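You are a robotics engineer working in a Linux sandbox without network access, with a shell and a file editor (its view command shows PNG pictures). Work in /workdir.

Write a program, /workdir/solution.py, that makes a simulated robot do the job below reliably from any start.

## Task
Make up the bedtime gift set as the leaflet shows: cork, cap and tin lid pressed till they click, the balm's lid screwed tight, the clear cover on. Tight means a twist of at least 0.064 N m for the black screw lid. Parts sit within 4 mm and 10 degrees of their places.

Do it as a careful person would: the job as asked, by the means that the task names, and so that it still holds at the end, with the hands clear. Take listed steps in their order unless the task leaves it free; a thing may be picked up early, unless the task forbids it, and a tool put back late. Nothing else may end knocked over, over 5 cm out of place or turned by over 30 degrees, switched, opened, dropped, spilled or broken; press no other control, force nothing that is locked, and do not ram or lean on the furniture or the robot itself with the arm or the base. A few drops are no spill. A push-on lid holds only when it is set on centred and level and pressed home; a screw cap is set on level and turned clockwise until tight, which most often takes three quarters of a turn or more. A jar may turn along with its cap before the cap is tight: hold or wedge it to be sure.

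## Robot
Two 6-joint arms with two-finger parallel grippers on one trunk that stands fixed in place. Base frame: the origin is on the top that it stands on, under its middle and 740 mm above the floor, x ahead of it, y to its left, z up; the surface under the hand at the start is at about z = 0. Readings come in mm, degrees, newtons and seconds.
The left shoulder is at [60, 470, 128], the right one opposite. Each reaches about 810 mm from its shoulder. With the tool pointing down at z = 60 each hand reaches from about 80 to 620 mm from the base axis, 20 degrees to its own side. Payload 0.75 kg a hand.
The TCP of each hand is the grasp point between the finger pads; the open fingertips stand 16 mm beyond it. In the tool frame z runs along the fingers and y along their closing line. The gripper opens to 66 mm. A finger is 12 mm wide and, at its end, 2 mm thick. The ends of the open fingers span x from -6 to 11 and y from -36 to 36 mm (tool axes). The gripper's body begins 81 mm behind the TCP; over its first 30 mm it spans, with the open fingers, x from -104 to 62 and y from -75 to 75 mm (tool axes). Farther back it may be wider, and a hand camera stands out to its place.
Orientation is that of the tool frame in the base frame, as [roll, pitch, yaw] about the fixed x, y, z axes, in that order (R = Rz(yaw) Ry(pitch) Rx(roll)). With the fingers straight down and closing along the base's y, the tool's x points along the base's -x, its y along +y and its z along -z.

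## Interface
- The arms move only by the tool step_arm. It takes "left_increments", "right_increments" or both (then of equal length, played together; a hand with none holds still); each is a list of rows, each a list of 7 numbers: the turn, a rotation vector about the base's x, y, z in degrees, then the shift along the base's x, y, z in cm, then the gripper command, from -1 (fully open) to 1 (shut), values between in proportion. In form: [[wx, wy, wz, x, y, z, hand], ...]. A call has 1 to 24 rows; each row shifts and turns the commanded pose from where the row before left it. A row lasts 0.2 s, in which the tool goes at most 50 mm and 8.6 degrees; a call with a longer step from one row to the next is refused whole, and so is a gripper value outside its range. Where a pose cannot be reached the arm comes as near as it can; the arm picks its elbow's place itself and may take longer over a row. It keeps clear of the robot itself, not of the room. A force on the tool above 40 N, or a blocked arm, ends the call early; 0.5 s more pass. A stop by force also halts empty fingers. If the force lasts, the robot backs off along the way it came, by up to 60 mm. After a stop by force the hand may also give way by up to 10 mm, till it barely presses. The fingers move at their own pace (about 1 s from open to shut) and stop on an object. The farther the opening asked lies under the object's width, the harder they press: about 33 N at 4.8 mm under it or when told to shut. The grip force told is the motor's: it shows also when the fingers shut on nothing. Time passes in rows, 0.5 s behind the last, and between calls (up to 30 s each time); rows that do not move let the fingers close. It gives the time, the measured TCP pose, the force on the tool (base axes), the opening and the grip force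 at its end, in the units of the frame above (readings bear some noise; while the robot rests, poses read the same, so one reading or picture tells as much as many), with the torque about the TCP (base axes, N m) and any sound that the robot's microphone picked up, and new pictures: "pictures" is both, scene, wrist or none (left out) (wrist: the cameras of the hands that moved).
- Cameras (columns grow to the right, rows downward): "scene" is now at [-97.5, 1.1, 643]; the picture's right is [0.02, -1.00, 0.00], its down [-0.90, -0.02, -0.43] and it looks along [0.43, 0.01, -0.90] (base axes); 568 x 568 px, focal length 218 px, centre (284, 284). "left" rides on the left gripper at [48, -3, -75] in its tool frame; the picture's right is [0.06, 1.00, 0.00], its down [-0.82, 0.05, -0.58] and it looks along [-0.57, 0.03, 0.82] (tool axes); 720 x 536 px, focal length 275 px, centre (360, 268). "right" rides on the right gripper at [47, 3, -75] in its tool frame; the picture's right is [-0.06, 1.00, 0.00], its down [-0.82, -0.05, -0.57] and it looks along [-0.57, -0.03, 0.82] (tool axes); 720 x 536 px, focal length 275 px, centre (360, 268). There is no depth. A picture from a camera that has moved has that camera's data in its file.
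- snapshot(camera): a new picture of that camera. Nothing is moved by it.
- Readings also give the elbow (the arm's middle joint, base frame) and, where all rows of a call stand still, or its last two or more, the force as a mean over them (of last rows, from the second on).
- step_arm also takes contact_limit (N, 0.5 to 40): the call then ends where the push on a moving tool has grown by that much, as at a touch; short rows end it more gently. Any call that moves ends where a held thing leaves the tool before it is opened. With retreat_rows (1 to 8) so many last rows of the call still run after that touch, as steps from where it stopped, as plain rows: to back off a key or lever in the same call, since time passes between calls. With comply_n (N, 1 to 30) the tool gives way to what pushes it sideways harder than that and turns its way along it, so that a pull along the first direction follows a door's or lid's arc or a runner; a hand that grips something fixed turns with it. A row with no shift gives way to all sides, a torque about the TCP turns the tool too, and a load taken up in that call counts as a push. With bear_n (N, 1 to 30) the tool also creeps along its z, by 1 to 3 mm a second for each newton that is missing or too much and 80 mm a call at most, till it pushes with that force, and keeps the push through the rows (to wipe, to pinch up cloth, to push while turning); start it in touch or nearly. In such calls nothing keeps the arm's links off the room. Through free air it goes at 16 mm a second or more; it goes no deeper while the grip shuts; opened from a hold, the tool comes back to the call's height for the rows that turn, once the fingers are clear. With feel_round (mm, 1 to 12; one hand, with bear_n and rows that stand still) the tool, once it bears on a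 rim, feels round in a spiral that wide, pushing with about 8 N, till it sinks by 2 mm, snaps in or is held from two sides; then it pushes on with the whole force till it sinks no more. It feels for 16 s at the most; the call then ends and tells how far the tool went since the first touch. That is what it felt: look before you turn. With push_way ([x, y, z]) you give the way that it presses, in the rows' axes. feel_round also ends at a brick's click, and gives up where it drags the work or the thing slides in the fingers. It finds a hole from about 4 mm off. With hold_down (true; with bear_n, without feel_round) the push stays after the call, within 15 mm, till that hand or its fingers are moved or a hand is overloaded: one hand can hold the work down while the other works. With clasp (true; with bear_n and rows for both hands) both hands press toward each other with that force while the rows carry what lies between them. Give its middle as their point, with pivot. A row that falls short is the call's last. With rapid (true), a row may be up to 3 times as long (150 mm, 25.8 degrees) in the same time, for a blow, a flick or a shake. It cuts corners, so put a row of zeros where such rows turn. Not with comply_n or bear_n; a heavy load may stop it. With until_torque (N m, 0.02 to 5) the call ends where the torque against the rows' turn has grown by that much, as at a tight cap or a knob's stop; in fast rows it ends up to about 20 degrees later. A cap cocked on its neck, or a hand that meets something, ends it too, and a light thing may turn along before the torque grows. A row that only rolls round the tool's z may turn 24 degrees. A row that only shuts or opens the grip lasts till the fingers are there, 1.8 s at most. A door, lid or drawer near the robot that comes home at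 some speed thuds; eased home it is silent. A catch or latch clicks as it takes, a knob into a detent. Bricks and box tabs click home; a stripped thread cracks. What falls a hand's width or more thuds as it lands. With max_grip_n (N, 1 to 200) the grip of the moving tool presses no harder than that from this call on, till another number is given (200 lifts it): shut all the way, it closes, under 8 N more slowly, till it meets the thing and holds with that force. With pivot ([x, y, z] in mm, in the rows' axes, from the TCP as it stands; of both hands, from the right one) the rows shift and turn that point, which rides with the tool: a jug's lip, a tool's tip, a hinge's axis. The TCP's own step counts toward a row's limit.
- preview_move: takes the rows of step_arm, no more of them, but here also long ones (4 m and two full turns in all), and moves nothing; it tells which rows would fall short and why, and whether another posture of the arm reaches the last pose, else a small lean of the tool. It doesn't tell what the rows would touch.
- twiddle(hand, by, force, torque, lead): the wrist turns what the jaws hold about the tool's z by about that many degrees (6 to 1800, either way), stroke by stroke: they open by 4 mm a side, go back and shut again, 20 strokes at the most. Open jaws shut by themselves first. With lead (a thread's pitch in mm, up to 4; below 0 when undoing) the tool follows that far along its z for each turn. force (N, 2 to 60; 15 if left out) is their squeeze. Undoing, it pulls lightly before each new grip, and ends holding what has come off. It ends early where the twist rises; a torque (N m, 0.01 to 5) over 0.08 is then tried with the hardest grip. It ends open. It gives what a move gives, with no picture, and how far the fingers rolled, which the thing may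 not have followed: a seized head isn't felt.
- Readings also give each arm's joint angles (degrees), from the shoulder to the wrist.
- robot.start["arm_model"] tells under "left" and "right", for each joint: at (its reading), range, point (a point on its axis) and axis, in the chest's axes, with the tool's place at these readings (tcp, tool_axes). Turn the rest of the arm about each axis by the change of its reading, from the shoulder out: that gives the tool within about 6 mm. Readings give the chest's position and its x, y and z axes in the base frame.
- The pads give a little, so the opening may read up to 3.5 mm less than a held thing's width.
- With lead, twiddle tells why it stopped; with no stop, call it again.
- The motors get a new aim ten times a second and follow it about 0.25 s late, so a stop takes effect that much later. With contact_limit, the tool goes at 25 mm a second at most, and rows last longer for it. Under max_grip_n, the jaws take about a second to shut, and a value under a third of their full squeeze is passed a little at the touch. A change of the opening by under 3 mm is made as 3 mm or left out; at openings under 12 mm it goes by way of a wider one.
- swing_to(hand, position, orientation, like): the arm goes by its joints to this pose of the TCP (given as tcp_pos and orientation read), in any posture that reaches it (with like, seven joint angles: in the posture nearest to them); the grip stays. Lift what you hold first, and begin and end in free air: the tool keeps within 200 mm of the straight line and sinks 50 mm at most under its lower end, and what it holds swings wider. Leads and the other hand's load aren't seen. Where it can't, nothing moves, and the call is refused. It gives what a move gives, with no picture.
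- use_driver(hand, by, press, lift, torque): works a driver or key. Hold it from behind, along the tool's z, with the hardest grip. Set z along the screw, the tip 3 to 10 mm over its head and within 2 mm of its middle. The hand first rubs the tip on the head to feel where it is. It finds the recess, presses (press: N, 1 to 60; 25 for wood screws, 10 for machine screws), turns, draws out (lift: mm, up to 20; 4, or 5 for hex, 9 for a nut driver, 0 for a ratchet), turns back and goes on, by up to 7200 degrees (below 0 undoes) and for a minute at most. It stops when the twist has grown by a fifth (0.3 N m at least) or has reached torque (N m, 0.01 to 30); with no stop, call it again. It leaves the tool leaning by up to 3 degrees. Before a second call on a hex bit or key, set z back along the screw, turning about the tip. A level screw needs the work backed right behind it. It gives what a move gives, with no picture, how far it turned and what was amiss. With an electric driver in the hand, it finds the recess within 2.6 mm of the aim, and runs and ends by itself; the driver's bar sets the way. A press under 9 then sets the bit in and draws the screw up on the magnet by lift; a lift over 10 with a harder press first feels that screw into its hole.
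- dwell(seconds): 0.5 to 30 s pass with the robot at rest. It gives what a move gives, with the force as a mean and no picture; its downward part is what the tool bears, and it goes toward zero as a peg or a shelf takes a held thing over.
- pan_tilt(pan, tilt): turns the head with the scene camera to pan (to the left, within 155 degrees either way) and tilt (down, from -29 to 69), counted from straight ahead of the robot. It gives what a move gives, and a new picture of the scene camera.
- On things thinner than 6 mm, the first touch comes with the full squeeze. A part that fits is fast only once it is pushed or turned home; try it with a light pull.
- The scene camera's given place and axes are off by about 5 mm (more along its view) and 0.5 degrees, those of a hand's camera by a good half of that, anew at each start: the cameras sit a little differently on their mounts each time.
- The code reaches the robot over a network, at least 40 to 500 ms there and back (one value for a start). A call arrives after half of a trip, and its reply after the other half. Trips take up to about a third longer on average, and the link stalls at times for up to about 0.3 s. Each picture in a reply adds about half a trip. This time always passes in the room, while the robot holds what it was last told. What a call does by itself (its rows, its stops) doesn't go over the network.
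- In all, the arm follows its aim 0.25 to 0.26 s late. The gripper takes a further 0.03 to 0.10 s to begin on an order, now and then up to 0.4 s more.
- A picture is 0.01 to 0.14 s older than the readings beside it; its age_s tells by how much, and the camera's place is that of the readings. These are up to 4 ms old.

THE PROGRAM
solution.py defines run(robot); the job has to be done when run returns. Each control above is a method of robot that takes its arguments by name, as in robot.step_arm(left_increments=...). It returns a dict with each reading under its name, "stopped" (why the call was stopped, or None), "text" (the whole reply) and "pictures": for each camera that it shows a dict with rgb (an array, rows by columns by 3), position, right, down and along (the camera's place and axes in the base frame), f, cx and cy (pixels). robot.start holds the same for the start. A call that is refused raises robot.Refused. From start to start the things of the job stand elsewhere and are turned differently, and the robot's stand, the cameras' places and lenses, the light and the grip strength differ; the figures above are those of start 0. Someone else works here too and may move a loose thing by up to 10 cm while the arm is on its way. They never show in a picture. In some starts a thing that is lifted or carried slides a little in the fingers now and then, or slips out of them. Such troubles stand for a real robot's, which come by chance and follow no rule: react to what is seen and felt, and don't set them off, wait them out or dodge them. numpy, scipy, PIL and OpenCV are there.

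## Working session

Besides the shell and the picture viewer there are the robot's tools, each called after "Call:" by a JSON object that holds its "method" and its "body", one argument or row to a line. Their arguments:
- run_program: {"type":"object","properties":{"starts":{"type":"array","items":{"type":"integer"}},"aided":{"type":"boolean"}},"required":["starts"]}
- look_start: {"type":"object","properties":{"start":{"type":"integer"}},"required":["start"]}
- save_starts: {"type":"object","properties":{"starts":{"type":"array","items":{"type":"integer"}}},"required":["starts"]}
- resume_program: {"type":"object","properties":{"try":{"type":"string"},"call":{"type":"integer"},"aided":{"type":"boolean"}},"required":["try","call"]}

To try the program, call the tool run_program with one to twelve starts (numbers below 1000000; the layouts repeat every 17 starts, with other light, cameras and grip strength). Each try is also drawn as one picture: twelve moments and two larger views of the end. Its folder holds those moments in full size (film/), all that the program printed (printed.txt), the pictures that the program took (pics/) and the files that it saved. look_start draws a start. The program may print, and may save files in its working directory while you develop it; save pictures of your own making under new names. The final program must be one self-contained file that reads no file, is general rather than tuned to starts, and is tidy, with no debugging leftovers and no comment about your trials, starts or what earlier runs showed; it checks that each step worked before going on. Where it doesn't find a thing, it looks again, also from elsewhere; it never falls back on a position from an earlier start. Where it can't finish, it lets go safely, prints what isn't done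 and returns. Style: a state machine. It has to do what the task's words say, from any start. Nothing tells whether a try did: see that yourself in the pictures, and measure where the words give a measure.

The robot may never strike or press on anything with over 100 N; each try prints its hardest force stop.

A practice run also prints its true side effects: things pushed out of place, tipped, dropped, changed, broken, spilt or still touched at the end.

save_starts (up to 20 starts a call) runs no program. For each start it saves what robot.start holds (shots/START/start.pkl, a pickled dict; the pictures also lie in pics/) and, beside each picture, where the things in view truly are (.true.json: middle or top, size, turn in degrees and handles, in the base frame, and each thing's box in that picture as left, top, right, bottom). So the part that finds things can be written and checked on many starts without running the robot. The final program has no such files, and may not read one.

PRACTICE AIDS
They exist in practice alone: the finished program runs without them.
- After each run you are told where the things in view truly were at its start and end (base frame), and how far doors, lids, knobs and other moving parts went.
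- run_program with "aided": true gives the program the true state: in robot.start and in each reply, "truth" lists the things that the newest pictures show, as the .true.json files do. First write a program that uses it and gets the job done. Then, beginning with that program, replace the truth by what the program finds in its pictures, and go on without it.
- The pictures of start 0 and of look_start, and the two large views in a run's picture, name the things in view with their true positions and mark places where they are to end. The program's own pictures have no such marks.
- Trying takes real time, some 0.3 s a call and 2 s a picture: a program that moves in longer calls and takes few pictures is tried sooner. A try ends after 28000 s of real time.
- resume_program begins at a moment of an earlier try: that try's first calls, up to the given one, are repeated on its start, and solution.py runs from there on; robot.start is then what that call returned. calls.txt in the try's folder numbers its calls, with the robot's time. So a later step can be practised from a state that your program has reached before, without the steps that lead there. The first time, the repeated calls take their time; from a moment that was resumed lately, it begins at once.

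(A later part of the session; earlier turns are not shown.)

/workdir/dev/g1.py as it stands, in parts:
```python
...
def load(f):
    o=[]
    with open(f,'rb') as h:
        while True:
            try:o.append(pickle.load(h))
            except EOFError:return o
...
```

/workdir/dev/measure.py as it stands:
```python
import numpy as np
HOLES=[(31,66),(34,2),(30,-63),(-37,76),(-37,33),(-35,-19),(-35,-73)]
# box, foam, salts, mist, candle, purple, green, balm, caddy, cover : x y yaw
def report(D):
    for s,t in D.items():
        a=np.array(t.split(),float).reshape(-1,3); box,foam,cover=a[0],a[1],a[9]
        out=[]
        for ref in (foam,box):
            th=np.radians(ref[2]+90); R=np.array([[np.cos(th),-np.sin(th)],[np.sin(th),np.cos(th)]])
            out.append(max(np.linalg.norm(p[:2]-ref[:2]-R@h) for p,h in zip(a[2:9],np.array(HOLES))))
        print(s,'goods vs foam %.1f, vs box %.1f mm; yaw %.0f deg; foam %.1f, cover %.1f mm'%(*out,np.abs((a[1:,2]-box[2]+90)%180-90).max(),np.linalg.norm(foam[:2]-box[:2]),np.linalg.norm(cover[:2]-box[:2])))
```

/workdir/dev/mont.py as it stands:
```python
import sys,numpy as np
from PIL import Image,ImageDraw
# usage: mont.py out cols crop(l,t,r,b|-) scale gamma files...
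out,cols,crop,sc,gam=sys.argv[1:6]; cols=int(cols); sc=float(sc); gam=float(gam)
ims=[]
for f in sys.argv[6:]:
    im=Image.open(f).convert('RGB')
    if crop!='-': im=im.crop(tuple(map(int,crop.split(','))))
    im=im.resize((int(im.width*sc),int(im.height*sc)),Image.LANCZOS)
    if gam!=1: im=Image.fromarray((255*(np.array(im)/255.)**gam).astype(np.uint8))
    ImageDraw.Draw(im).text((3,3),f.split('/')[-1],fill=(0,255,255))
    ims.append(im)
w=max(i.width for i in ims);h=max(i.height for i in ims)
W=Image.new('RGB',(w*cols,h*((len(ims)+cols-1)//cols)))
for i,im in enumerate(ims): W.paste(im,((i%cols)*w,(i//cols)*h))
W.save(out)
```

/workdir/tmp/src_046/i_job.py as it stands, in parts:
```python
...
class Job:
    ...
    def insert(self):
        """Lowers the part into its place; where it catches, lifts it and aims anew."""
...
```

Call:
{"method": "run_program", "body": {
  "starts": [177,178,179,180,181,182,183,184,185,186,187,188]
}}

```text
start 177: the program ran to its end; ended at 763 s after 273 calls; force stops 0; side effects: none; picture: runs/046_start177/film.png
truly, at the start (base frame, mm): purple gift box base middle [261.0, -52.0, 17.0], turned -73.0 degrees; pink foam insert middle [208.0, 261.0, 22.0], turned -85.0 degrees; bath salts jar middle [418.0, -460.0, 44.0], turned -91.0 degrees; pillow mist bottle middle [419.0, -375.0, 57.0], turned -91.0 degrees; travel candle tin middle [416.0, -295.0, 36.0], turned -91.0 degrees; purple roll-on oil middle [283.0, -464.0, 47.0], turned -91.0 degrees; green roll-on oil middle [351.0, -284.0, 47.0], turned -91.0 degrees; square balm jar middle [351.0, -414.0, 35.0], turned -83.0 degrees; teal tea caddy middle [350.0, -347.0, 42.0], turned -96.0 degrees; clear gift cover middle [375.0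, 275.0, 73.0], turned -85.0 degrees; cork stopper middle [218.0, -458.0, 22.0], turned 89.0 degrees; white spray cap middle [220.0, -343.0, 25.0], turned 89.0 degrees; copper tin lid middle [286.0, -289.0, 18.0], turned 89.0 degrees; black screw lid middle [279.0, -388.0, 19.0], turned 89.0 degrees; gift set leaflet middle [592.0, -16.0, 133.0], turned -88.0 degrees; gift goods board middle [319.0, -374.0, 6.0], turned -91.0 degrees
truly, at the end (base frame, mm): purple gift box base middle [256.0, -53.0, 17.0], turned -77.0 degrees; pink foam insert middle [255.0, -53.0, 16.0], turned -77.0 degrees; bath salts jar middle [271.0, 18.0, 38.0], turned -77.0 degrees; pillow mist bottle middle [288.0, -43.0, 51.0], turned -78.0 degrees; travel candle tin middle [298.0, -108.0, 30.0], turned -77.0 degrees; purple roll-on oil middle [203.0, 13.0, 41.0], turned -78.0 degrees; green roll-on oil middle [212.0, -28.0, 41.0], turned -78.0 degrees; square balm jar middle [224.0, -79.0, 29.0], turned -77.0 degrees; teal tea caddy middle [237.0, -131.0, 36.0], turned -77.0 degrees; clear gift cover middle [255.0, -54.0, 67.0], turned -77.0 degrees; cork stopper middle [271.0, 18.0, 73.0], turned 162.0 degrees; white spray cap middle [288.0, -43.0, 88.0], turned 114.0 degrees; copper tin lid middle [298.0, -108.0, 52.0], turned 73.0 degrees; black screw lid middle [224.0, -79.0, 49.0], turned -18.0 degrees; gift goods board middle [319.0, -374.0, 6.0], turned -91.0 degrees; gift packaging board middle [295.0, 268.0, 6.0], turned -85.0 degrees
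The gift set is made up.

start 178: the program ran to its end; ended at 782 s after 284 calls; force stops 0; side effects: none; picture: runs/046_start178/film.png
truly, at the start (base frame, mm): purple gift box base middle [248.0, -59.0, 17.0], turned -72.0 degrees; pink foam insert middle [219.0, 283.0, 22.0], turned -100.0 degrees; bath salts jar middle [449.0, -472.0, 44.0], turned -90.0 degrees; pillow mist bottle middle [449.0, -387.0, 57.0], turned -90.0 degrees; travel candle tin middle [444.0, -307.0, 36.0], turned -90.0 degrees; purple roll-on oil middle [314.0, -476.0, 47.0], turned -90.0 degrees; green roll-on oil middle [379.0, -296.0, 47.0], turned -90.0 degrees; square balm jar middle [381.0, -426.0, 35.0], turned -82.0 degrees; teal tea caddy middle [379.0, -359.0, 42.0], turned -96.0 degrees; clear gift cover middle [385.0, 253.0, 73.0], turned -100.0 degrees; cork stopper middle [249.0, -471.0, 22.0], turned 90.0 degrees; white spray cap middle [249.0, -356.0, 25.0], turned 90.0 degrees; copper tin lid middle [314.0, -301.0, 18.0], turned 90.0 degrees; black screw lid middle [309.0, -401.0, 19.0], turned 90.0 degrees; gift goods board middle [349.0, -386.0, 6.0], turned -90.0 degrees; gift set leaflet middle [600.0, -30.0, 133.0], turned -90.0 degrees
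truly, at the end (base frame, mm): purple gift box base middle [246.0, -64.0, 17.0], turned -73.0 degrees; pink foam insert middle [246.0, -64.0, 16.0], turned -74.0 degrees; bath salts jar middle [257.0, 8.0, 38.0], turned -72.0 degrees; pillow mist bottle middle [279.0, -52.0, 51.0], turned -73.0 degrees; travel candle tin middle [293.0, -116.0, 30.0], turned -73.0 degrees; purple roll-on oil middle [190.0, -1.0, 41.0], turned -73.0 degrees; green roll-on oil middle [201.0, -42.0, 41.0], turned -73.0 degrees; square balm jar middle [217.0, -91.0, 29.0], turned -74.0 degrees; teal tea caddy middle [234.0, -144.0, 36.0], turned -73.0 degrees; clear gift cover middle [248.0, -64.0, 67.0], turned -73.0 degrees; cork stopper middle [257.0, 8.0, 73.0], turned 150.0 degrees; white spray cap middle [279.0, -52.0, 88.0], turned 122.0 degrees; copper tin lid middle [293.0, -116.0, 52.0], turned 167.0 degrees; black screw lid middle [217.0, -91.0, 49.0], turned -29.0 degrees; gift goods board middle [349.0, -386.0, 6.0], turned -90.0 degrees; gift packaging board middle [306.0, 267.0, 6.0], turned -100.0 degrees
The gift set is made up.

start 179: the program ran to its end; ended at 762 s after 282 calls; force stops 0; side effects: none; picture: runs/046_start179/film.png
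truly, at the start (base frame, mm): purple gift box base middle [256.0, -53.0, 17.0], turned -95.0 degrees; pink foam insert middle [208.0, 228.0, 22.0], turned -92.0 degrees; bath salts jar middle [429.0, -426.0, 44.0], turned -87.0 degrees; pillow mist bottle middle [425.0, -341.0, 57.0], turned -87.0 degrees; travel candle tin middle [416.0, -262.0, 36.0], turned -87.0 degrees; purple roll-on oil middle [294.0, -438.0, 47.0], turned -87.0 degrees; green roll-on oil middle [351.0, -255.0, 47.0], turned -87.0 degrees; square balm jar middle [359.0, -385.0, 35.0], turned -79.0 degrees; teal tea caddy middle [354.0, -318.0, 42.0], turned -93.0 degrees; clear gift cover middle [375.0, 222.0, 73.0], turned -92.0 degrees; cork stopper middle [229.0, -436.0, 22.0], turned 93.0 degrees; white spray cap middle [224.0, -321.0, 25.0], turned 93.0 degrees; copper tin lid middle [286.0, -263.0, 18.0], turned 93.0 degrees; black screw lid middle [286.0, -363.0, 19.0], turned 93.0 degrees; gift packaging board middle [295.0, 225.0, 6.0], turned -92.0 degrees; gift goods board middle [325.0, -346.0, 6.0], turned -87.0 degrees
truly, at the end (base frame, mm): purple gift box base middle [252.0, -54.0, 17.0], turned -98.0 degrees; pink foam insert middle [252.0, -55.0, 16.0], turned -98.0 degrees; bath salts jar middle [293.0, 7.0, 38.0], turned -97.0 degrees; pillow mist bottle middle [286.0, -57.0, 51.0], turned -98.0 degrees; travel candle tin middle [274.0, -121.0, 30.0], turned -98.0 degrees; purple roll-on oil middle [226.0, 26.0, 41.0], turned -98.0 degrees; green roll-on oil middle [219.0, -16.0, 41.0], turned -99.0 degrees; square balm jar middle [214.0, -68.0, 29.0], turned -98.0 degrees; teal tea caddy middle [207.0, -122.0, 36.0], turned -98.0 degrees; clear gift cover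 middle [253.0, -53.0, 67.0], turned -98.0 degrees; cork stopper middle [293.0, 7.0, 73.0], turned 141.0 degrees; white spray cap middle [286.0, -57.0, 88.0], turned 111.0 degrees; copper tin lid middle [274.0, -121.0, 52.0], turned 64.0 degrees; black screw lid middle [214.0, -68.0, 49.0], turned -34.0 degrees; gift goods board middle [325.0, -346.0, 6.0], turned -87.0 degrees; gift packaging board middle [295.0, 225.0, 6.0], turned -92.0 degrees
The gift set is made up.

start 180: the program ran to its end; ended at 738 s after 286 calls; force stops 0; side effects: none; picture: runs/046_start180/film.png
truly, at the start (base frame, mm): purple gift box base middle [246.0, 2.0, 17.0], turned -106.0 degrees; pink foam insert middle [240.0, 362.0, 22.0], turned -97.0 degrees; bath salts jar middle [428.0, -441.0, 44.0], turned -94.0 degrees; pillow mist bottle middle [434.0, -356.0, 57.0], turned -94.0 degrees; travel candle tin middle [434.0, -276.0, 36.0], turned -94.0 degrees; purple roll-on oil middle [293.0, -437.0, 47.0], turned -94.0 degrees; green roll-on oil middle [370.0, -262.0, 47.0], turned -94.0 degrees; square balm jar middle [363.0, -392.0, 35.0], turned -86.0 degrees; teal tea caddy middle [366.0, -325.0, 42.0], turned -99.0 degrees; clear gift cover middle [407.0, 343.0, 73.0], turned -97.0 degrees; cork stopper middle [229.0, -428.0, 22.0], turned 86.0 degrees; white spray cap middle [236.0, -313.0, 25.0], turned 86.0 degrees; copper tin lid middle [305.0, -263.0, 18.0], turned 86.0 degrees; black screw lid middle [293.0, -362.0, 19.0], turned 86.0 degrees; gift set leaflet middle [600.0, -30.0, 133.0], turned -90.0 degrees; gift goods board middle [334.0, -350.0, 6.0], turned -94.0 degrees
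truly, at the end (base frame, mm): purple gift box base middle [245.0, 3.0, 17.0], turned -106.0 degrees; pink foam insert middle [244.0, 3.0, 16.0], turned -107.0 degrees; bath salts jar middle [293.0, 58.0, 38.0], turned -105.0 degrees; pillow mist bottle middle [278.0, -5.0, 51.0], turned -104.0 degrees; travel candle tin middle [256.0, -66.0, 30.0], turned -107.0 degrees; purple roll-on oil middle [231.0, 88.0, 41.0], turned -108.0 degrees; green roll-on oil middle [218.0, 46.0, 41.0], turned -105.0 degrees; square balm jar middle [205.0, -4.0, 29.0], turned -107.0 degrees; teal tea caddy middle [191.0, -57.0, 36.0], turned -107.0 degrees; clear gift cover middle [245.0, 4.0, 67.0], turned -106.0 degrees; cork stopper middle [293.0, 58.0, 73.0], turned -17.0 degrees; white spray cap middle [278.0, -5.0, 88.0], turned 107.0 degrees; copper tin lid middle [256.0, -66.0, 52.0], turned 120.0 degrees; black screw lid middle [205.0, -4.0, 49.0], turned -61.0 degrees; gift packaging board middle [327.0, 352.0, 6.0], turned -97.0 degrees; gift goods board middle [334.0, -350.0, 6.0], turned -94.0 degrees
The gift set is made up.

start 181: the program ran to its end; ended at 774 s after 273 calls; force stops 0; side effects: none; picture: runs/046_start181/film.png
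truly, at the start (base frame, mm): purple gift box base middle [280.0, -47.0, 17.0], turned -87.0 degrees; pink foam insert middle [220.0, 267.0, 22.0], turned -94.0 degrees; bath salts jar middle [427.0, -431.0, 44.0], turned -91.0 degrees; pillow mist bottle middle [428.0, -346.0, 57.0], turned -91.0 degrees; travel candle tin middle [424.0, -265.0, 36.0], turned -91.0 degrees; purple roll-on oil middle [292.0, -434.0, 47.0], turned -91.0 degrees; green roll-on oil middle [359.0, -255.0, 47.0], turned -91.0 degrees; square balm jar middle [359.0, -385.0, 35.0], turned -83.0 degrees; teal tea caddy middle [358.0, -318.0, 42.0], turned -96.0 degrees; clear gift cover middle [388.0, 256.0, 73.0], turned -94.0 degrees; cork stopper middle [227.0, -428.0, 22.0], turned 89.0 degrees; white spray cap middle [228.0, -313.0, 25.0], turned 89.0 degrees; copper tin lid middle [294.0, -259.0, 18.0], turned 89.0 degrees; black screw lid middle [287.0, -359.0, 19.0], turned 89.0 degrees; gift goods board middle [328.0, -344.0, 6.0], turned -91.0 degrees; gift set leaflet middle [600.0, -30.0, 133.0], turned -90.0 degrees
truly, at the end (base frame, mm): purple gift box base middle [277.0, -49.0, 17.0], turned -88.0 degrees; pink foam insert middle [277.0, -49.0, 16.0], turned -89.0 degrees; bath salts jar middle [306.0, 17.0, 38.0], turned -88.0 degrees; pillow mist bottle middle [311.0, -47.0, 51.0], turned -88.0 degrees; travel candle tin middle [309.0, -112.0, 30.0], turned -88.0 degrees; purple roll-on oil middle [238.0, 27.0, 41.0], turned -89.0 degrees; green roll-on oil middle [239.0, -16.0, 41.0], turned -88.0 degrees; square balm jar middle [242.0, -69.0, 29.0], turned -89.0 degrees; teal tea caddy middle [244.0, -123.0, 36.0], turned -88.0 degrees; clear gift cover middle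 [277.0, -51.0, 67.0], turned -88.0 degrees; cork stopper middle [306.0, 17.0, 73.0], turned 141.0 degrees; white spray cap middle [311.0, -47.0, 88.0], turned 108.0 degrees; copper tin lid middle [309.0, -112.0, 52.0], turned 77.0 degrees; black screw lid middle [242.0, -69.0, 49.0], turned -73.0 degrees; gift goods board middle [328.0, -344.0, 6.0], turned -91.0 degrees; gift packaging board middle [308.0, 261.0, 6.0], turned -94.0 degrees
The gift set is made up.

start 182: the program ran to its end; ended at 695 s after 271 calls; force stops 0; side effects: none; picture: runs/046_start182/film.png
truly, at the start (base frame, mm): purple gift box base middle [309.0, -12.0, 17.0], turned -95.0 degrees; pink foam insert middle [250.0, 333.0, 22.0], turned -87.0 degrees; bath salts jar middle [420.0, -448.0, 44.0], turned -94.0 degrees; pillow mist bottle middle [427.0, -363.0, 57.0], turned -94.0 degrees; travel candle tin middle [428.0, -283.0, 36.0], turned -94.0 degrees; purple roll-on oil middle [285.0, -442.0, 47.0], turned -94.0 degrees; green roll-on oil middle [364.0, -268.0, 47.0], turned -94.0 degrees; square balm jar middle [356.0, -397.0, 35.0], turned -86.0 degrees; teal tea caddy middle [359.0, -330.0, 42.0], turned -100.0 degrees; clear gift cover middle [417.0, 341.0, 73.0], turned -87.0 degrees; cork stopper middle [221.0, -432.0, 22.0], turned 86.0 degrees; white spray cap middle [230.0, -317.0, 25.0], turned 86.0 degrees; copper tin lid middle [299.0, -268.0, 18.0], turned 86.0 degrees; black screw lid middle [286.0, -367.0, 19.0], turned 86.0 degrees; gift set leaflet middle [600.0, -30.0, 133.0], turned -90.0 degrees; gift goods board middle [327.0, -355.0, 6.0], turned -94.0 degrees
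truly, at the end (base frame, mm): purple gift box base middle [306.0, -12.0, 17.0], turned -98.0 degrees; pink foam insert middle [306.0, -11.0, 16.0], turned -98.0 degrees; bath salts jar middle [345.0, 50.0, 38.0], turned -97.0 degrees; pillow mist bottle middle [339.0, -14.0, 51.0], turned -97.0 degrees; travel candle tin middle [327.0, -78.0, 30.0], turned -97.0 degrees; purple roll-on oil middle [280.0, 70.0, 41.0], turned -98.0 degrees; green roll-on oil middle [273.0, 27.0, 41.0], turned -97.0 degrees; square balm jar middle [269.0, -25.0, 29.0], turned -100.0 degrees; teal tea caddy middle [260.0, -79.0, 36.0], turned -98.0 degrees; clear gift cover middle [307.0, -14.0, 67.0], turned -98.0 degrees; cork stopper middle [345.0, 50.0, 73.0], turned -52.0 degrees; white spray cap middle [339.0, -14.0, 88.0], turned 98.0 degrees; copper tin lid middle [327.0, -78.0, 52.0], turned 128.0 degrees; black screw lid middle [269.0, -25.0, 49.0], turned -69.0 degrees; gift packaging board middle [337.0, 337.0, 6.0], turned -87.0 degrees; gift goods board middle [327.0, -355.0, 6.0], turned -94.0 degrees
The gift set is made up.

start 183: the program ran to its end; ended at 919 s after 325 calls; force stops 0; side effects: none; picture: runs/046_start183/film.png
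truly, at the start (base frame, mm): purple gift box base middle [263.0, 58.0, 17.0], turned -76.0 degrees; pink foam insert middle [245.0, 347.0, 22.0], turned -89.0 degrees; bath salts jar middle [438.0, -460.0, 44.0], turned -92.0 degrees; pillow mist bottle middle [441.0, -375.0, 57.0], turned -92.0 degrees; travel candle tin middle [439.0, -295.0, 36.0], turned -92.0 degrees; purple roll-on oil middle [303.0, -461.0, 47.0], turned -92.0 degrees; green roll-on oil middle [374.0, -283.0, 47.0], turned -92.0 degrees; square balm jar middle [372.0, -413.0, 35.0], turned -84.0 degrees; teal tea caddy middle [372.0, -346.0, 42.0], turned -97.0 degrees; clear gift cover middle [413.0, 351.0, 73.0], turned -89.0 degrees; cork stopper middle [239.0, -454.0, 22.0], turned 88.0 degrees; white spray cap middle [242.0, -339.0, 25.0], turned 88.0 degrees; copper tin lid middle [309.0, -286.0, 18.0], turned 88.0 degrees; black screw lid middle [301.0, -386.0, 19.0], turned 88.0 degrees; gift set leaflet middle [574.0, -14.0, 133.0], turned -90.0 degrees; gift goods board middle [341.0, -372.0, 6.0], turned -92.0 degrees
truly, at the end (base frame, mm): purple gift box base middle [266.0, 53.0, 17.0], turned -82.0 degrees; pink foam insert middle [266.0, 52.0, 16.0], turned -82.0 degrees; bath salts jar middle [288.0, 121.0, 38.0], turned -83.0 degrees; pillow mist bottle middle [300.0, 59.0, 51.0], turned -82.0 degrees; travel candle tin middle [304.0, -6.0, 30.0], turned -82.0 degrees; purple roll-on oil middle [217.0, 121.0, 41.0], turned -85.0 degrees; green roll-on oil middle [224.0, 79.0, 41.0], turned -82.0 degrees; square balm jar middle [234.0, 28.0, 29.0], turned -82.0 degrees; teal tea caddy middle [241.0, -25.0, 36.0], turned -82.0 degrees; clear gift cover middle [268.0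, 52.0, 67.0], turned -82.0 degrees; cork stopper middle [288.0, 121.0, 73.0], turned -126.0 degrees; white spray cap middle [300.0, 59.0, 88.0], turned 97.0 degrees; copper tin lid middle [304.0, -6.0, 52.0], turned 114.0 degrees; black screw lid middle [234.0, 28.0, 49.0], turned -23.0 degrees; gift goods board middle [341.0, -372.0, 6.0], turned -92.0 degrees; gift packaging board middle [333.0, 349.0, 6.0], turned -89.0 degrees
regrip: the fingers have missed the screw lid
The gift set is made up.

start 184: the program ran to its end; ended at 894 s after 330 calls; force stops 0; side effects: none; picture: runs/046_start184/film.png
truly, at the start (base frame, mm): purple gift box base middle [259.0, -85.0, 17.0], turned -87.0 degrees; pink foam insert middle [219.0, 280.0, 22.0], turned -102.0 degrees; bath salts jar middle [416.0, -475.0, 44.0], turned -97.0 degrees; pillow mist bottle middle [427.0, -391.0, 57.0], turned -97.0 degrees; travel candle tin middle [432.0, -311.0, 36.0], turned -97.0 degrees; purple roll-on oil middle [282.0, -463.0, 47.0], turned -97.0 degrees; green roll-on oil middle [369.0, -293.0, 47.0], turned -97.0 degrees; square balm jar middle [355.0, -422.0, 35.0], turned -89.0 degrees; teal tea caddy middle [361.0, -355.0, 42.0], turned -103.0 degrees; clear gift cover middle [383.0, 245.0, 73.0], turned -102.0 degrees; cork stopper middle [218.0, -450.0, 22.0], turned 83.0 degrees; white spray cap middle [232.0, -336.0, 25.0], turned 83.0 degrees; copper tin lid middle [304.0, -289.0, 18.0], turned 83.0 degrees; black screw lid middle [286.0, -388.0, 19.0], turned 83.0 degrees; gift packaging board middle [305.0, 262.0, 6.0], turned -102.0 degrees; gift goods board middle [328.0, -378.0, 6.0], turned -97.0 degrees
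truly, at the end (base frame, mm): purple gift box base middle [255.0, -80.0, 17.0], turned -90.0 degrees; pink foam insert middle [255.0, -81.0, 16.0], turned -91.0 degrees; bath salts jar middle [287.0, -16.0, 38.0], turned -90.0 degrees; pillow mist bottle middle [290.0, -80.0, 51.0], turned -90.0 degrees; travel candle tin middle [285.0, -144.0, 30.0], turned -89.0 degrees; purple roll-on oil middle [219.0, -4.0, 41.0], turned -91.0 degrees; green roll-on oil middle [219.0, -46.0, 41.0], turned -90.0 degrees; square balm jar middle [221.0, -99.0, 29.0], turned -93.0 degrees; teal tea caddy middle [220.0, -154.0, 36.0], turned 90.0 degrees; clear gift cover middle [256.0, -81.0, 67.0], turned -90.0 degrees; cork stopper middle [287.0, -16.0, 73.0], turned 134.0 degrees; white spray cap middle [290.0, -80.0, 88.0], turned 105.0 degrees; copper tin lid middle [285.0, -144.0, 52.0], turned -136.0 degrees; black screw lid middle [221.0, -99.0, 49.0], turned -79.0 degrees; gift goods board middle [328.0, -378.0, 6.0], turned -97.0 degrees; gift packaging board middle [305.0, 262.0, 6.0], turned -102.0 degrees
carry: the right arm stopped: stopped in row 8 (right hand): the held thing left the tool; the commanded pose is now the measured one
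carry: the right arm stopped: stopped in row 6 (right hand): the held thing left the tool; the commanded pose is now the measured one
The gift set is made up.

start 185: the program ran to its end; ended at 772 s after 301 calls; force stops 0; side effects: none; picture: runs/046_start185/film.png
truly, at the start (base frame, mm): purple gift box base middle [248.0, -80.0, 17.0], turned -107.0 degrees; pink foam insert middle [232.0, 236.0, 22.0], turned -89.0 degrees; bath salts jar middle [428.0, -475.0, 44.0], turned -91.0 degrees; pillow mist bottle middle [431.0, -390.0, 57.0], turned -91.0 degrees; travel candle tin middle [428.0, -310.0, 36.0], turned -91.0 degrees; purple roll-on oil middle [293.0, -476.0, 47.0], turned -91.0 degrees; green roll-on oil middle [363.0, -298.0, 47.0], turned -91.0 degrees; square balm jar middle [362.0, -428.0, 35.0], turned -83.0 degrees; teal tea caddy middle [361.0, -361.0, 42.0], turned -97.0 degrees; clear gift cover middle [400.0, 240.0, 73.0], turned -89.0 degrees; cork stopper middle [229.0, -470.0, 22.0], turned 89.0 degrees; white spray cap middle [231.0, -355.0, 25.0], turned 89.0 degrees; copper tin lid middle [298.0, -301.0, 18.0], turned 89.0 degrees; black screw lid middle [290.0, -401.0, 19.0], turned 89.0 degrees; gift goods board middle [331.0, -387.0, 6.0], turned -91.0 degrees; gift packaging board middle [320.0, 238.0, 6.0], turned -89.0 degrees
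truly, at the end (base frame, mm): purple gift box base middle [246.0, -81.0, 17.0], turned -107.0 degrees; pink foam insert middle [246.0, -80.0, 16.0], turned -107.0 degrees; bath salts jar middle [295.0, -27.0, 38.0], turned -108.0 degrees; pillow mist bottle middle [279.0, -89.0, 51.0], turned -107.0 degrees; travel candle tin middle [256.0, -150.0, 30.0], turned -108.0 degrees; purple roll-on oil middle [232.0, 4.0, 41.0], turned -101.0 degrees; green roll-on oil middle [219.0, -38.0, 41.0], turned -109.0 degrees; square balm jar middle [206.0, -88.0, 29.0], turned -107.0 degrees; teal tea caddy middle [190.0, -140.0, 36.0], turned -107.0 degrees; clear gift cover middle [247.0, -82.0, 67.0], turned 72.0 degrees; cork stopper middle [295.0, -27.0, 73.0], turned 147.0 degrees; white spray cap middle [279.0, -89.0, 88.0], turned 119.0 degrees; copper tin lid middle [256.0, -150.0, 52.0], turned 118.0 degrees; black screw lid middle [206.0, -88.0, 49.0], turned -19.0 degrees; gift goods board middle [331.0, -387.0, 6.0], turned -91.0 degrees; gift packaging board middle [320.0, 238.0, 6.0], turned -89.0 degrees
grasp: the cover is not between the fingers
The gift set is made up.

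start 186: the program ran to its end; ended at 815 s after 275 calls; force stops 0; side effects: none; picture: runs/046_start186/film.png
truly, at the start (base frame, mm): purple gift box base middle [316.0, -60.0, 17.0], turned -67.0 degrees; pink foam insert middle [232.0, 265.0, 22.0], turned -89.0 degrees; bath salts jar middle [432.0, -476.0, 44.0], turned -94.0 degrees; pillow mist bottle middle [438.0, -391.0, 57.0], turned -94.0 degrees; travel candle tin middle [438.0, -311.0, 36.0], turned -94.0 degrees; purple roll-on oil middle [297.0, -472.0, 47.0], turned -94.0 degrees; green roll-on oil middle [374.0, -297.0, 47.0], turned -94.0 degrees; square balm jar middle [367.0, -426.0, 35.0], turned -86.0 degrees; teal tea caddy middle [370.0, -359.0, 42.0], turned -99.0 degrees; clear gift cover middle [400.0, 268.0, 73.0], turned -89.0 degrees; cork stopper middle [233.0, -462.0, 22.0], turned 86.0 degrees; white spray cap middle [240.0, -347.0, 25.0], turned 86.0 degrees; copper tin lid middle [309.0, -297.0, 18.0], turned 86.0 degrees; black screw lid middle [297.0, -396.0, 19.0], turned 86.0 degrees; gift set leaflet middle [600.0, -30.0, 133.0], turned -90.0 degrees; gift packaging board middle [320.0, 266.0, 6.0], turned -89.0 degrees
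truly, at the end (base frame, mm): purple gift box base middle [314.0, -66.0, 17.0], turned -70.0 degrees; pink foam insert middle [314.0, -66.0, 16.0], turned -70.0 degrees; bath salts jar middle [320.0, 8.0, 38.0], turned -71.0 degrees; pillow mist bottle middle [346.0, -53.0, 51.0], turned -70.0 degrees; travel candle tin middle [363.0, -115.0, 30.0], turned -70.0 degrees; purple roll-on oil middle [253.0, -7.0, 41.0], turned -62.0 degrees; green roll-on oil middle [267.0, -47.0, 41.0], turned -70.0 degrees; square balm jar middle [287.0, -96.0, 29.0], turned -72.0 degrees; teal tea caddy middle [306.0, -147.0, 36.0], turned -70.0 degrees; clear gift cover middle [312.0, -66.0, 67.0], turned -70.0 degrees; cork stopper middle [320.0, 8.0, 73.0], turned 155.0 degrees; white spray cap middle [346.0, -53.0, 88.0], turned 110.0 degrees; copper tin lid middle [363.0, -115.0, 52.0], turned -116.0 degrees; black screw lid middle [287.0, -96.0, 49.0], turned -27.0 degrees; gift goods board middle [338.0, -384.0, 6.0], turned -94.0 degrees; gift packaging board middle [320.0, 266.0, 6.0], turned -89.0 degrees
The gift set is made up.

start 187: the program ran to its end; ended at 772 s after 273 calls; force stops 0; side effects: none; picture: runs/046_start187/film.png
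truly, at the start (base frame, mm): purple gift box base middle [304.0, -73.0, 17.0], turned -82.0 degrees; pink foam insert middle [242.0, 388.0, 22.0], turned -108.0 degrees; bath salts jar middle [410.0, -458.0, 44.0], turned -99.0 degrees; pillow mist bottle middle [424.0, -374.0, 57.0], turned -99.0 degrees; travel candle tin middle [432.0, -294.0, 36.0], turned -99.0 degrees; purple roll-on oil middle [276.0, -440.0, 47.0], turned -99.0 degrees; green roll-on oil middle [369.0, -273.0, 47.0], turned -99.0 degrees; square balm jar middle [350.0, -402.0, 35.0], turned -91.0 degrees; teal tea caddy middle [359.0, -336.0, 42.0], turned -105.0 degrees; clear gift cover middle [401.0, 334.0, 73.0], turned -108.0 degrees; cork stopper middle [213.0, -425.0, 22.0], turned 81.0 degrees; white spray cap middle [231.0, -311.0, 25.0], turned 81.0 degrees; copper tin lid middle [304.0, -268.0, 18.0], turned 81.0 degrees; black screw lid middle [283.0, -366.0, 19.0], turned 81.0 degrees; gift goods board middle [325.0, -357.0, 6.0], turned -99.0 degrees; gift set leaflet middle [604.0, -32.0, 133.0], turned -90.0 degrees
truly, at the end (base frame, mm): purple gift box base middle [297.0, -76.0, 17.0], turned -84.0 degrees; pink foam insert middle [296.0, -77.0, 16.0], turned -84.0 degrees; bath salts jar middle [322.0, -9.0, 38.0], turned -83.0 degrees; pillow mist bottle middle [331.0, -71.0, 51.0], turned -83.0 degrees; travel candle tin middle [333.0, -137.0, 30.0], turned -82.0 degrees; purple roll-on oil middle [251.0, -4.0, 41.0], turned -84.0 degrees; green roll-on oil middle [255.0, -48.0, 41.0], turned -84.0 degrees; square balm jar middle [263.0, -100.0, 29.0], turned -87.0 degrees; teal tea caddy middle [269.0, -152.0, 36.0], turned -84.0 degrees; clear gift cover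 middle [298.0, -78.0, 67.0], turned -85.0 degrees; cork stopper middle [322.0, -9.0, 73.0], turned 124.0 degrees; white spray cap middle [331.0, -71.0, 88.0], turned 99.0 degrees; copper tin lid middle [333.0, -137.0, 52.0], turned 156.0 degrees; black screw lid middle [263.0, -100.0, 49.0], turned -71.0 degrees; gift goods board middle [325.0, -357.0, 6.0], turned -99.0 degrees; gift packaging board middle [325.0, 360.0, 6.0], turned -108.0 degrees
The gift set is made up.

start 188: the program ran to its end; ended at 858 s after 306 calls; force stops 0; side effects: none; picture: runs/046_start188/film.png
truly, at the start (base frame, mm): purple gift box base middle [303.0, 37.0, 17.0], turned -108.0 degrees; pink foam insert middle [238.0, 341.0, 22.0], turned -96.0 degrees; bath salts jar middle [433.0, -424.0, 44.0], turned -83.0 degrees; pillow mist bottle middle [423.0, -339.0, 57.0], turned -83.0 degrees; travel candle tin middle [409.0, -261.0, 36.0], turned -83.0 degrees; purple roll-on oil middle [300.0, -445.0, 47.0], turned -83.0 degrees; green roll-on oil middle [343.0, -258.0, 47.0], turned -83.0 degrees; square balm jar middle [360.0, -387.0, 35.0], turned -75.0 degrees; teal tea caddy middle [351.0, -321.0, 42.0], turned -89.0 degrees; clear gift cover middle [405.0, 324.0, 73.0], turned -96.0 degrees; cork stopper middle [235.0, -447.0, 22.0], turned 97.0 degrees; white spray cap middle [221.0, -333.0, 25.0], turned 97.0 degrees; copper tin lid middle [279.0, -271.0, 18.0], turned 97.0 degrees; black screw lid middle [286.0, -371.0, 19.0], turned 97.0 degrees; gift goods board middle [324.0, -351.0, 6.0], turned -83.0 degrees; gift set leaflet middle [593.0, -53.0, 133.0], turned -90.0 degrees
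truly, at the end (base frame, mm): purple gift box base middle [302.0, 37.0, 17.0], turned -109.0 degrees; pink foam insert middle [302.0, 36.0, 16.0], turned -109.0 degrees; bath salts jar middle [352.0, 88.0, 38.0], turned -109.0 degrees; pillow mist bottle middle [334.0, 27.0, 51.0], turned -110.0 degrees; travel candle tin middle [310.0, -33.0, 30.0], turned -112.0 degrees; purple roll-on oil middle [292.0, 118.0, 41.0], turned -116.0 degrees; green roll-on oil middle [277.0, 78.0, 41.0], turned -109.0 degrees; square balm jar middle [263.0, 29.0, 29.0], turned -108.0 degrees; teal tea caddy middle [245.0, -21.0, 36.0], turned -108.0 degrees; clear gift cover middle [300.0, 38.0, 67.0], turned -109.0 degrees; cork stopper middle [352.0, 88.0, 73.0], turned -110.0 degrees; white spray cap middle [334.0, 27.0, 88.0], turned 116.0 degrees; copper tin lid middle [310.0, -33.0, 52.0], turned 114.0 degrees; black screw lid middle [263.0, 29.0, 49.0], turned -20.0 degrees; gift goods board middle [324.0, -351.0, 6.0], turned -83.0 degrees; gift packaging board middle [325.0, 332.0, 6.0], turned -96.0 degrees
The gift set is made up.
```

```bash
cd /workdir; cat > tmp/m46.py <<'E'
import sys; sys.path.insert(0,'dev')
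from measure import report
report({
177:"256 -53 -77 255 -53 -77 271 18 -77 288 -43 -78 298 -108 -77 203 13 -78 212 -28 -78 224 -79 -77 237 -131 -77 255 -54 -77",
178:"246 -64 -73 246 -64 -74 257 8 -72 279 -52 -73 293 -116 -73 190 -1 -73 201 -42 -73 217 -91 -74 234 -144 -73 248 -64 -73",
179:"252 -54 -98 252 -55 -98 293 7 -97 286 -57 -98 274 -121 -98 226 26 -98 219 -16 -99 214 -68 -98 207 -122 -98 253 -53 -98",
180:"245 3 -106 244 3 -107 293 58 -105 278 -5 -104 256 -66 -107 231 88 -108 218 46 -105 205 -4 -107 191 -57 -107 245 4 -106",
181:"277 -49 -88 277 -49 -89 306 17 -88 311 -47 -88 309 -112 -88 238 27 -89 239 -16 -88 242 -69 -89 244 -123 -88 277 -51 -88",
182:"306 -12 -98 306 -11 -98 345 50 -97 339 -14 -97 327 -78 -97 280 70 -98 273 27 -97 269 -25 -100 260 -79 -98 307 -14 -98",
183:"266 53 -82 266 52 -82 288 121 -83 300 59 -82 304 -6 -82 217 121 -85 224 79 -82 234 28 -82 241 -25 -82 268 52 -82",
184:"255 -80 -90 255 -81 -91 287 -16 -90 290 -80 -90 285 -144 -89 219 -4 -91 219 -46 -90 221 -99 -93 220 -154 90 256 -81 -90",
185:"246 -81 -107 246 -80 -107 295 -27 -108 279 -89 -107 256 -150 -108 232 4 -101 219 -38 -109 206 -88 -107 190 -140 -107 247 -82 72",
186:"314 -66 -70 314 -66 -70 320 8 -71 346 -53 -70 363 -115 -70 253 -7 -62 267 -47 -70 287 -96 -72 306 -147 -70 312 -66 -70",
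187:"297 -76 -84 296 -77 -84 322 -9 -83 331 -71 -83 333 -137 -82 251 -4 -84 255 -48 -84 263 -100 -87 269 -152 -84 298 -78 -85",
188:"302 37 -109 302 36 -109 352 88 -109 334 27 -110 310 -33 -112 292 118 -116 277 78 -109 263 29 -108 245 -21 -108 300 38 -109",
})
E
python3 tmp/m46.py; cd runs/046_start184/pics; python3 - <<'E'
import glob,json,os
for f in sorted(glob.glob('*.json')):
    p=json.load(open(f))
    if 'position' in p and 170<int(f[:3])<290: print(f[:3],*[round(x) for x in p['position']],end='; ')
E
```

```text
177 goods vs foam 1.3, vs box 2.2 mm; yaw 1 deg; foam 1.0, cover 1.4 mm
178 goods vs foam 1.5, vs box 2.0 mm; yaw 1 deg; foam 0.0, cover 2.0 mm
179 goods vs foam 1.5, vs box 1.1 mm; yaw 1 deg; foam 1.0, cover 1.4 mm
180 goods vs foam 1.9, vs box 2.0 mm; yaw 2 deg; foam 1.0, cover 1.0 mm
181 goods vs foam 1.1, vs box 1.5 mm; yaw 1 deg; foam 0.0, cover 2.0 mm
182 goods vs foam 1.3, vs box 1.6 mm; yaw 2 deg; foam 1.0, cover 2.2 mm
183 goods vs foam 2.1, vs box 2.8 mm; yaw 3 deg; foam 1.0, cover 2.2 mm
184 goods vs foam 1.4, vs box 2.2 mm; yaw 3 deg; foam 1.0, cover 1.4 mm
185 goods vs foam 1.3, vs box 1.7 mm; yaw 6 deg; foam 1.0, cover 1.4 mm
186 goods vs foam 1.5, vs box 1.5 mm; yaw 8 deg; foam 0.0, cover 2.0 mm
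187 goods vs foam 2.2, vs box 2.2 mm; yaw 3 deg; foam 1.4, cover 2.2 mm
188 goods vs foam 1.9, vs box 2.9 mm; yaw 7 deg; foam 1.0, cover 2.2 mm
171 173 -453 137; 172 174 -454 113; 175 172 -455 138; 176 260 -54 202; 179 261 -55 175; 181 261 -55 166; 183 261 -56 201; 193 262 -56 204; 194 308 -422 191; 195 311 -421 160; 196 309 -419 128; 198 309 -418 153; 199 173 -99 178; 202 172 -98 152; 203 173 -97 152; 205 172 -97 127; 207 172 -98 171; 208 317 -370 315; 209 317 -344 208; 211 317 -344 175; 212 318 -343 138; 214 317 -344 162; 215 310 -330 232; 218 311 -359 319; 220 310 -359 315; 221 198 -248 140; 223 243 -334 314; 224 197 -249 140; 225 240 -333 314; 227 198 -251 141; 228 199 -252 108; 229 200 -250 71; 231 201 -249 94; 237 261 -348 210; 238 264 -347 174; 239 264 -348 138; 241 264 -349 163; 243 265 -157 183; 246 264 -160 156; 247 265 -159 157; 249 265 -158 132; 251 265 -157 180; 252 245 -416 164; 253 248 -414 129; 254 248 -414 106; 256 248 -414 132; 257 192 -141 179; 260 190 -141 149; 264 190 -139 141; 275 189 -140 176; 276 266 -109 179; 278 265 -109 162; 279 267 -110 140; 
```

View /workdir/runs/046_start184/film.png

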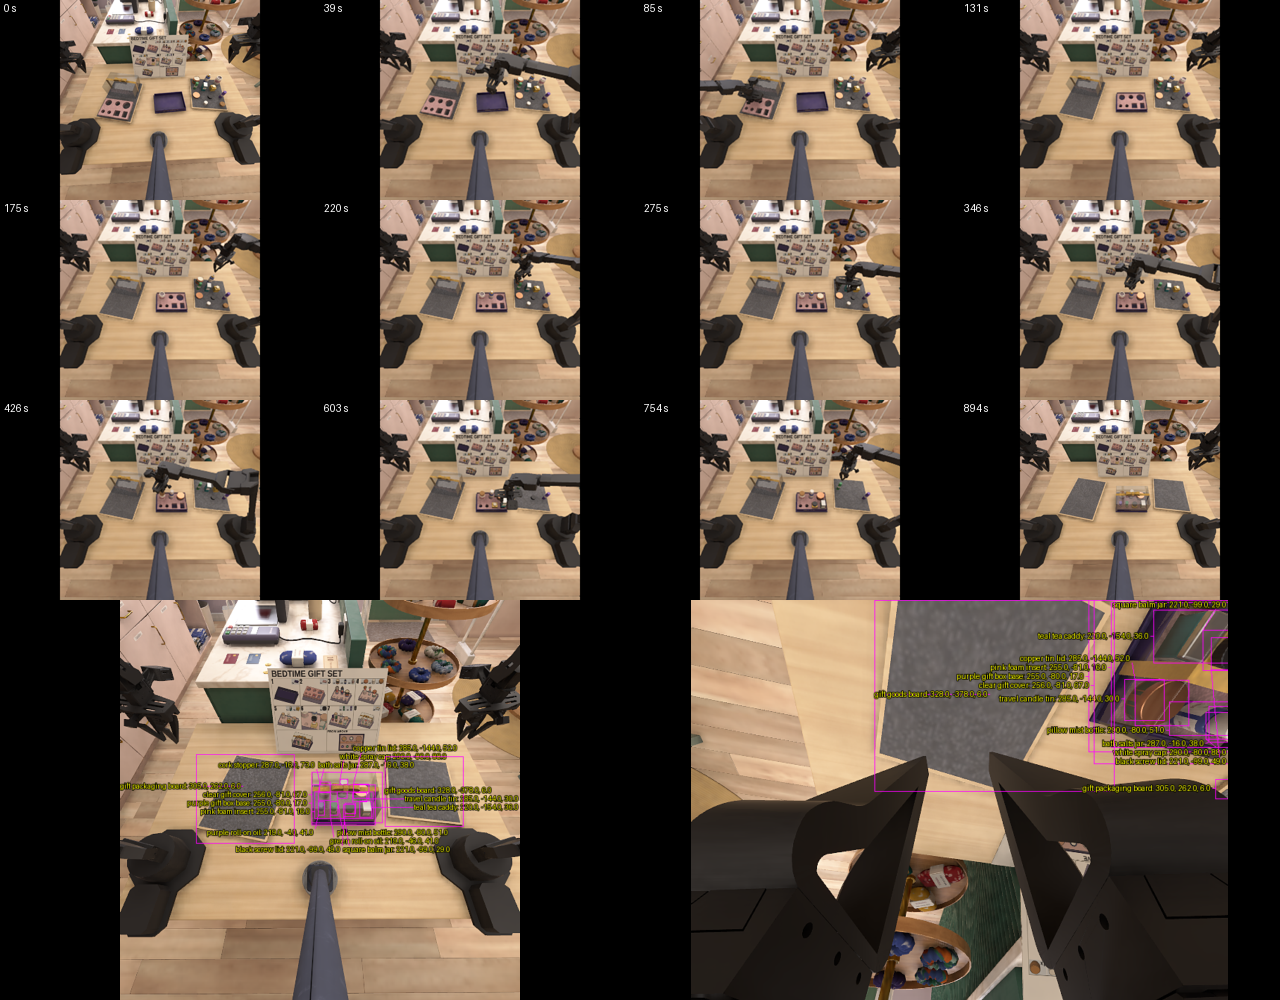

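```bash
cd /workdir/runs; A=046_start184/pics; B=046_start185/pics; ls $B/*_left.png | tail -12 | tr '\n' ' '; python3 /workdir/dev/mont.py /workdir/tmp/m.png 4 160,0,560,340 1.1 0.8 $A/212_right.png $A/215_right.png $A/218_right.png $A/221_right.png $A/228_right.png $A/239_right.png $A/251_right.png $(ls $B/*_left.png | tail -1)
```

```text
046_start185/pics/326_left.png 046_start185/pics/328_left.png 046_start185/pics/330_left.png 046_start185/pics/332_left.png 046_start185/pics/333_left.png 046_start185/pics/334_left.png 046_start185/pics/335_left.png 046_start185/pics/336_left.png 046_start185/pics/337_left.png 046_start185/pics/338_left.png 046_start185/pics/341_left.png 046_start185/pics/344_left.png 
```

View /workdir/tmp/m.png

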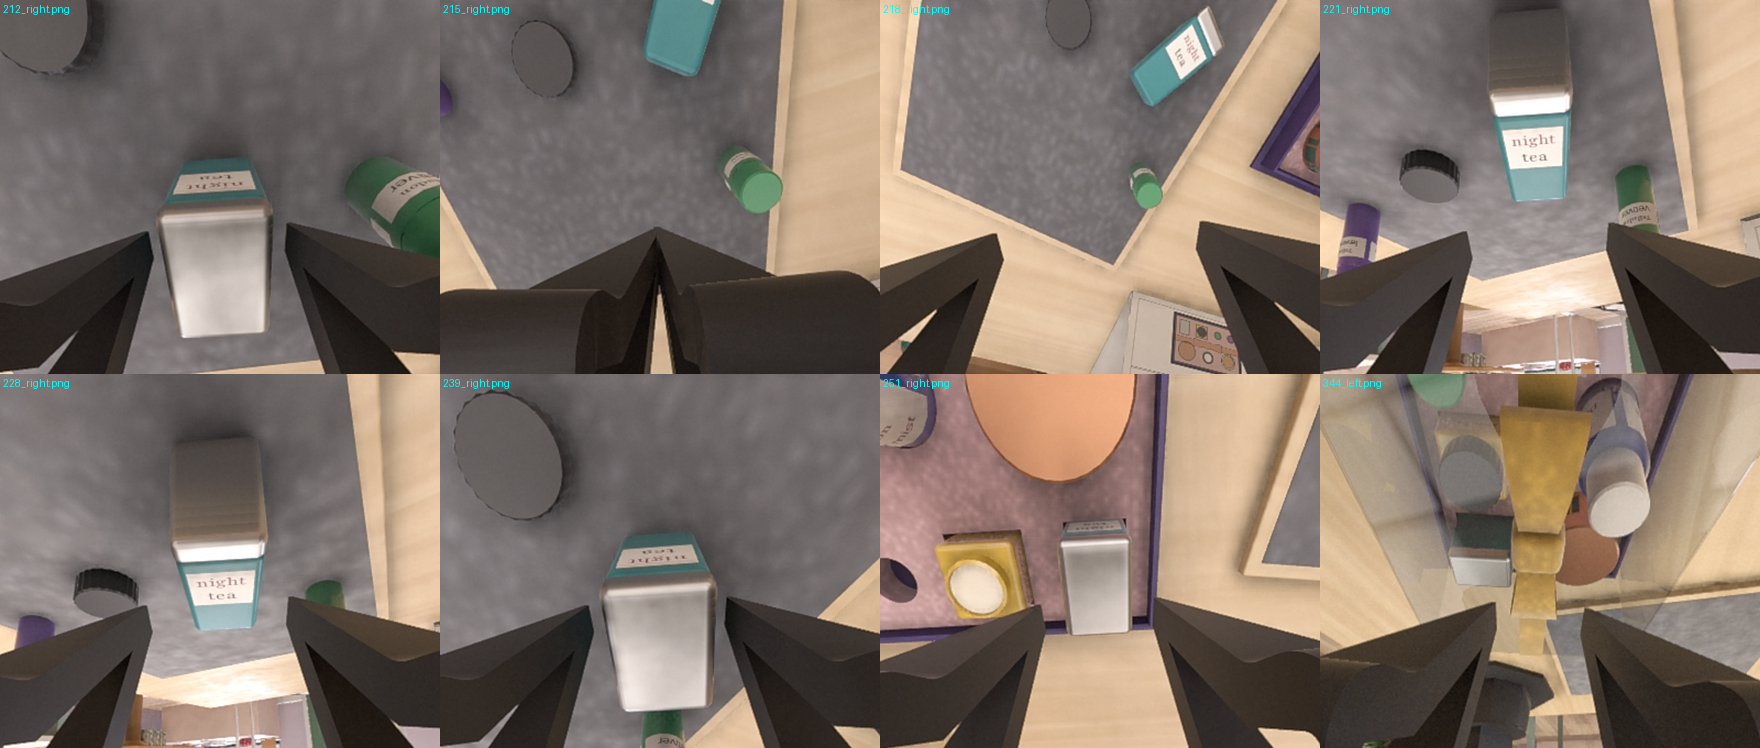

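```bash
cd /workdir/runs; A=046_start184/pics; python3 /workdir/dev/mont.py /workdir/tmp/m.png 3 - 0.7 0.8 $A/252_right.png $A/257_right.png $A/275_right.png; cmp ../solution.py ../tmp/final_046.py && echo same
```

```text
same
```

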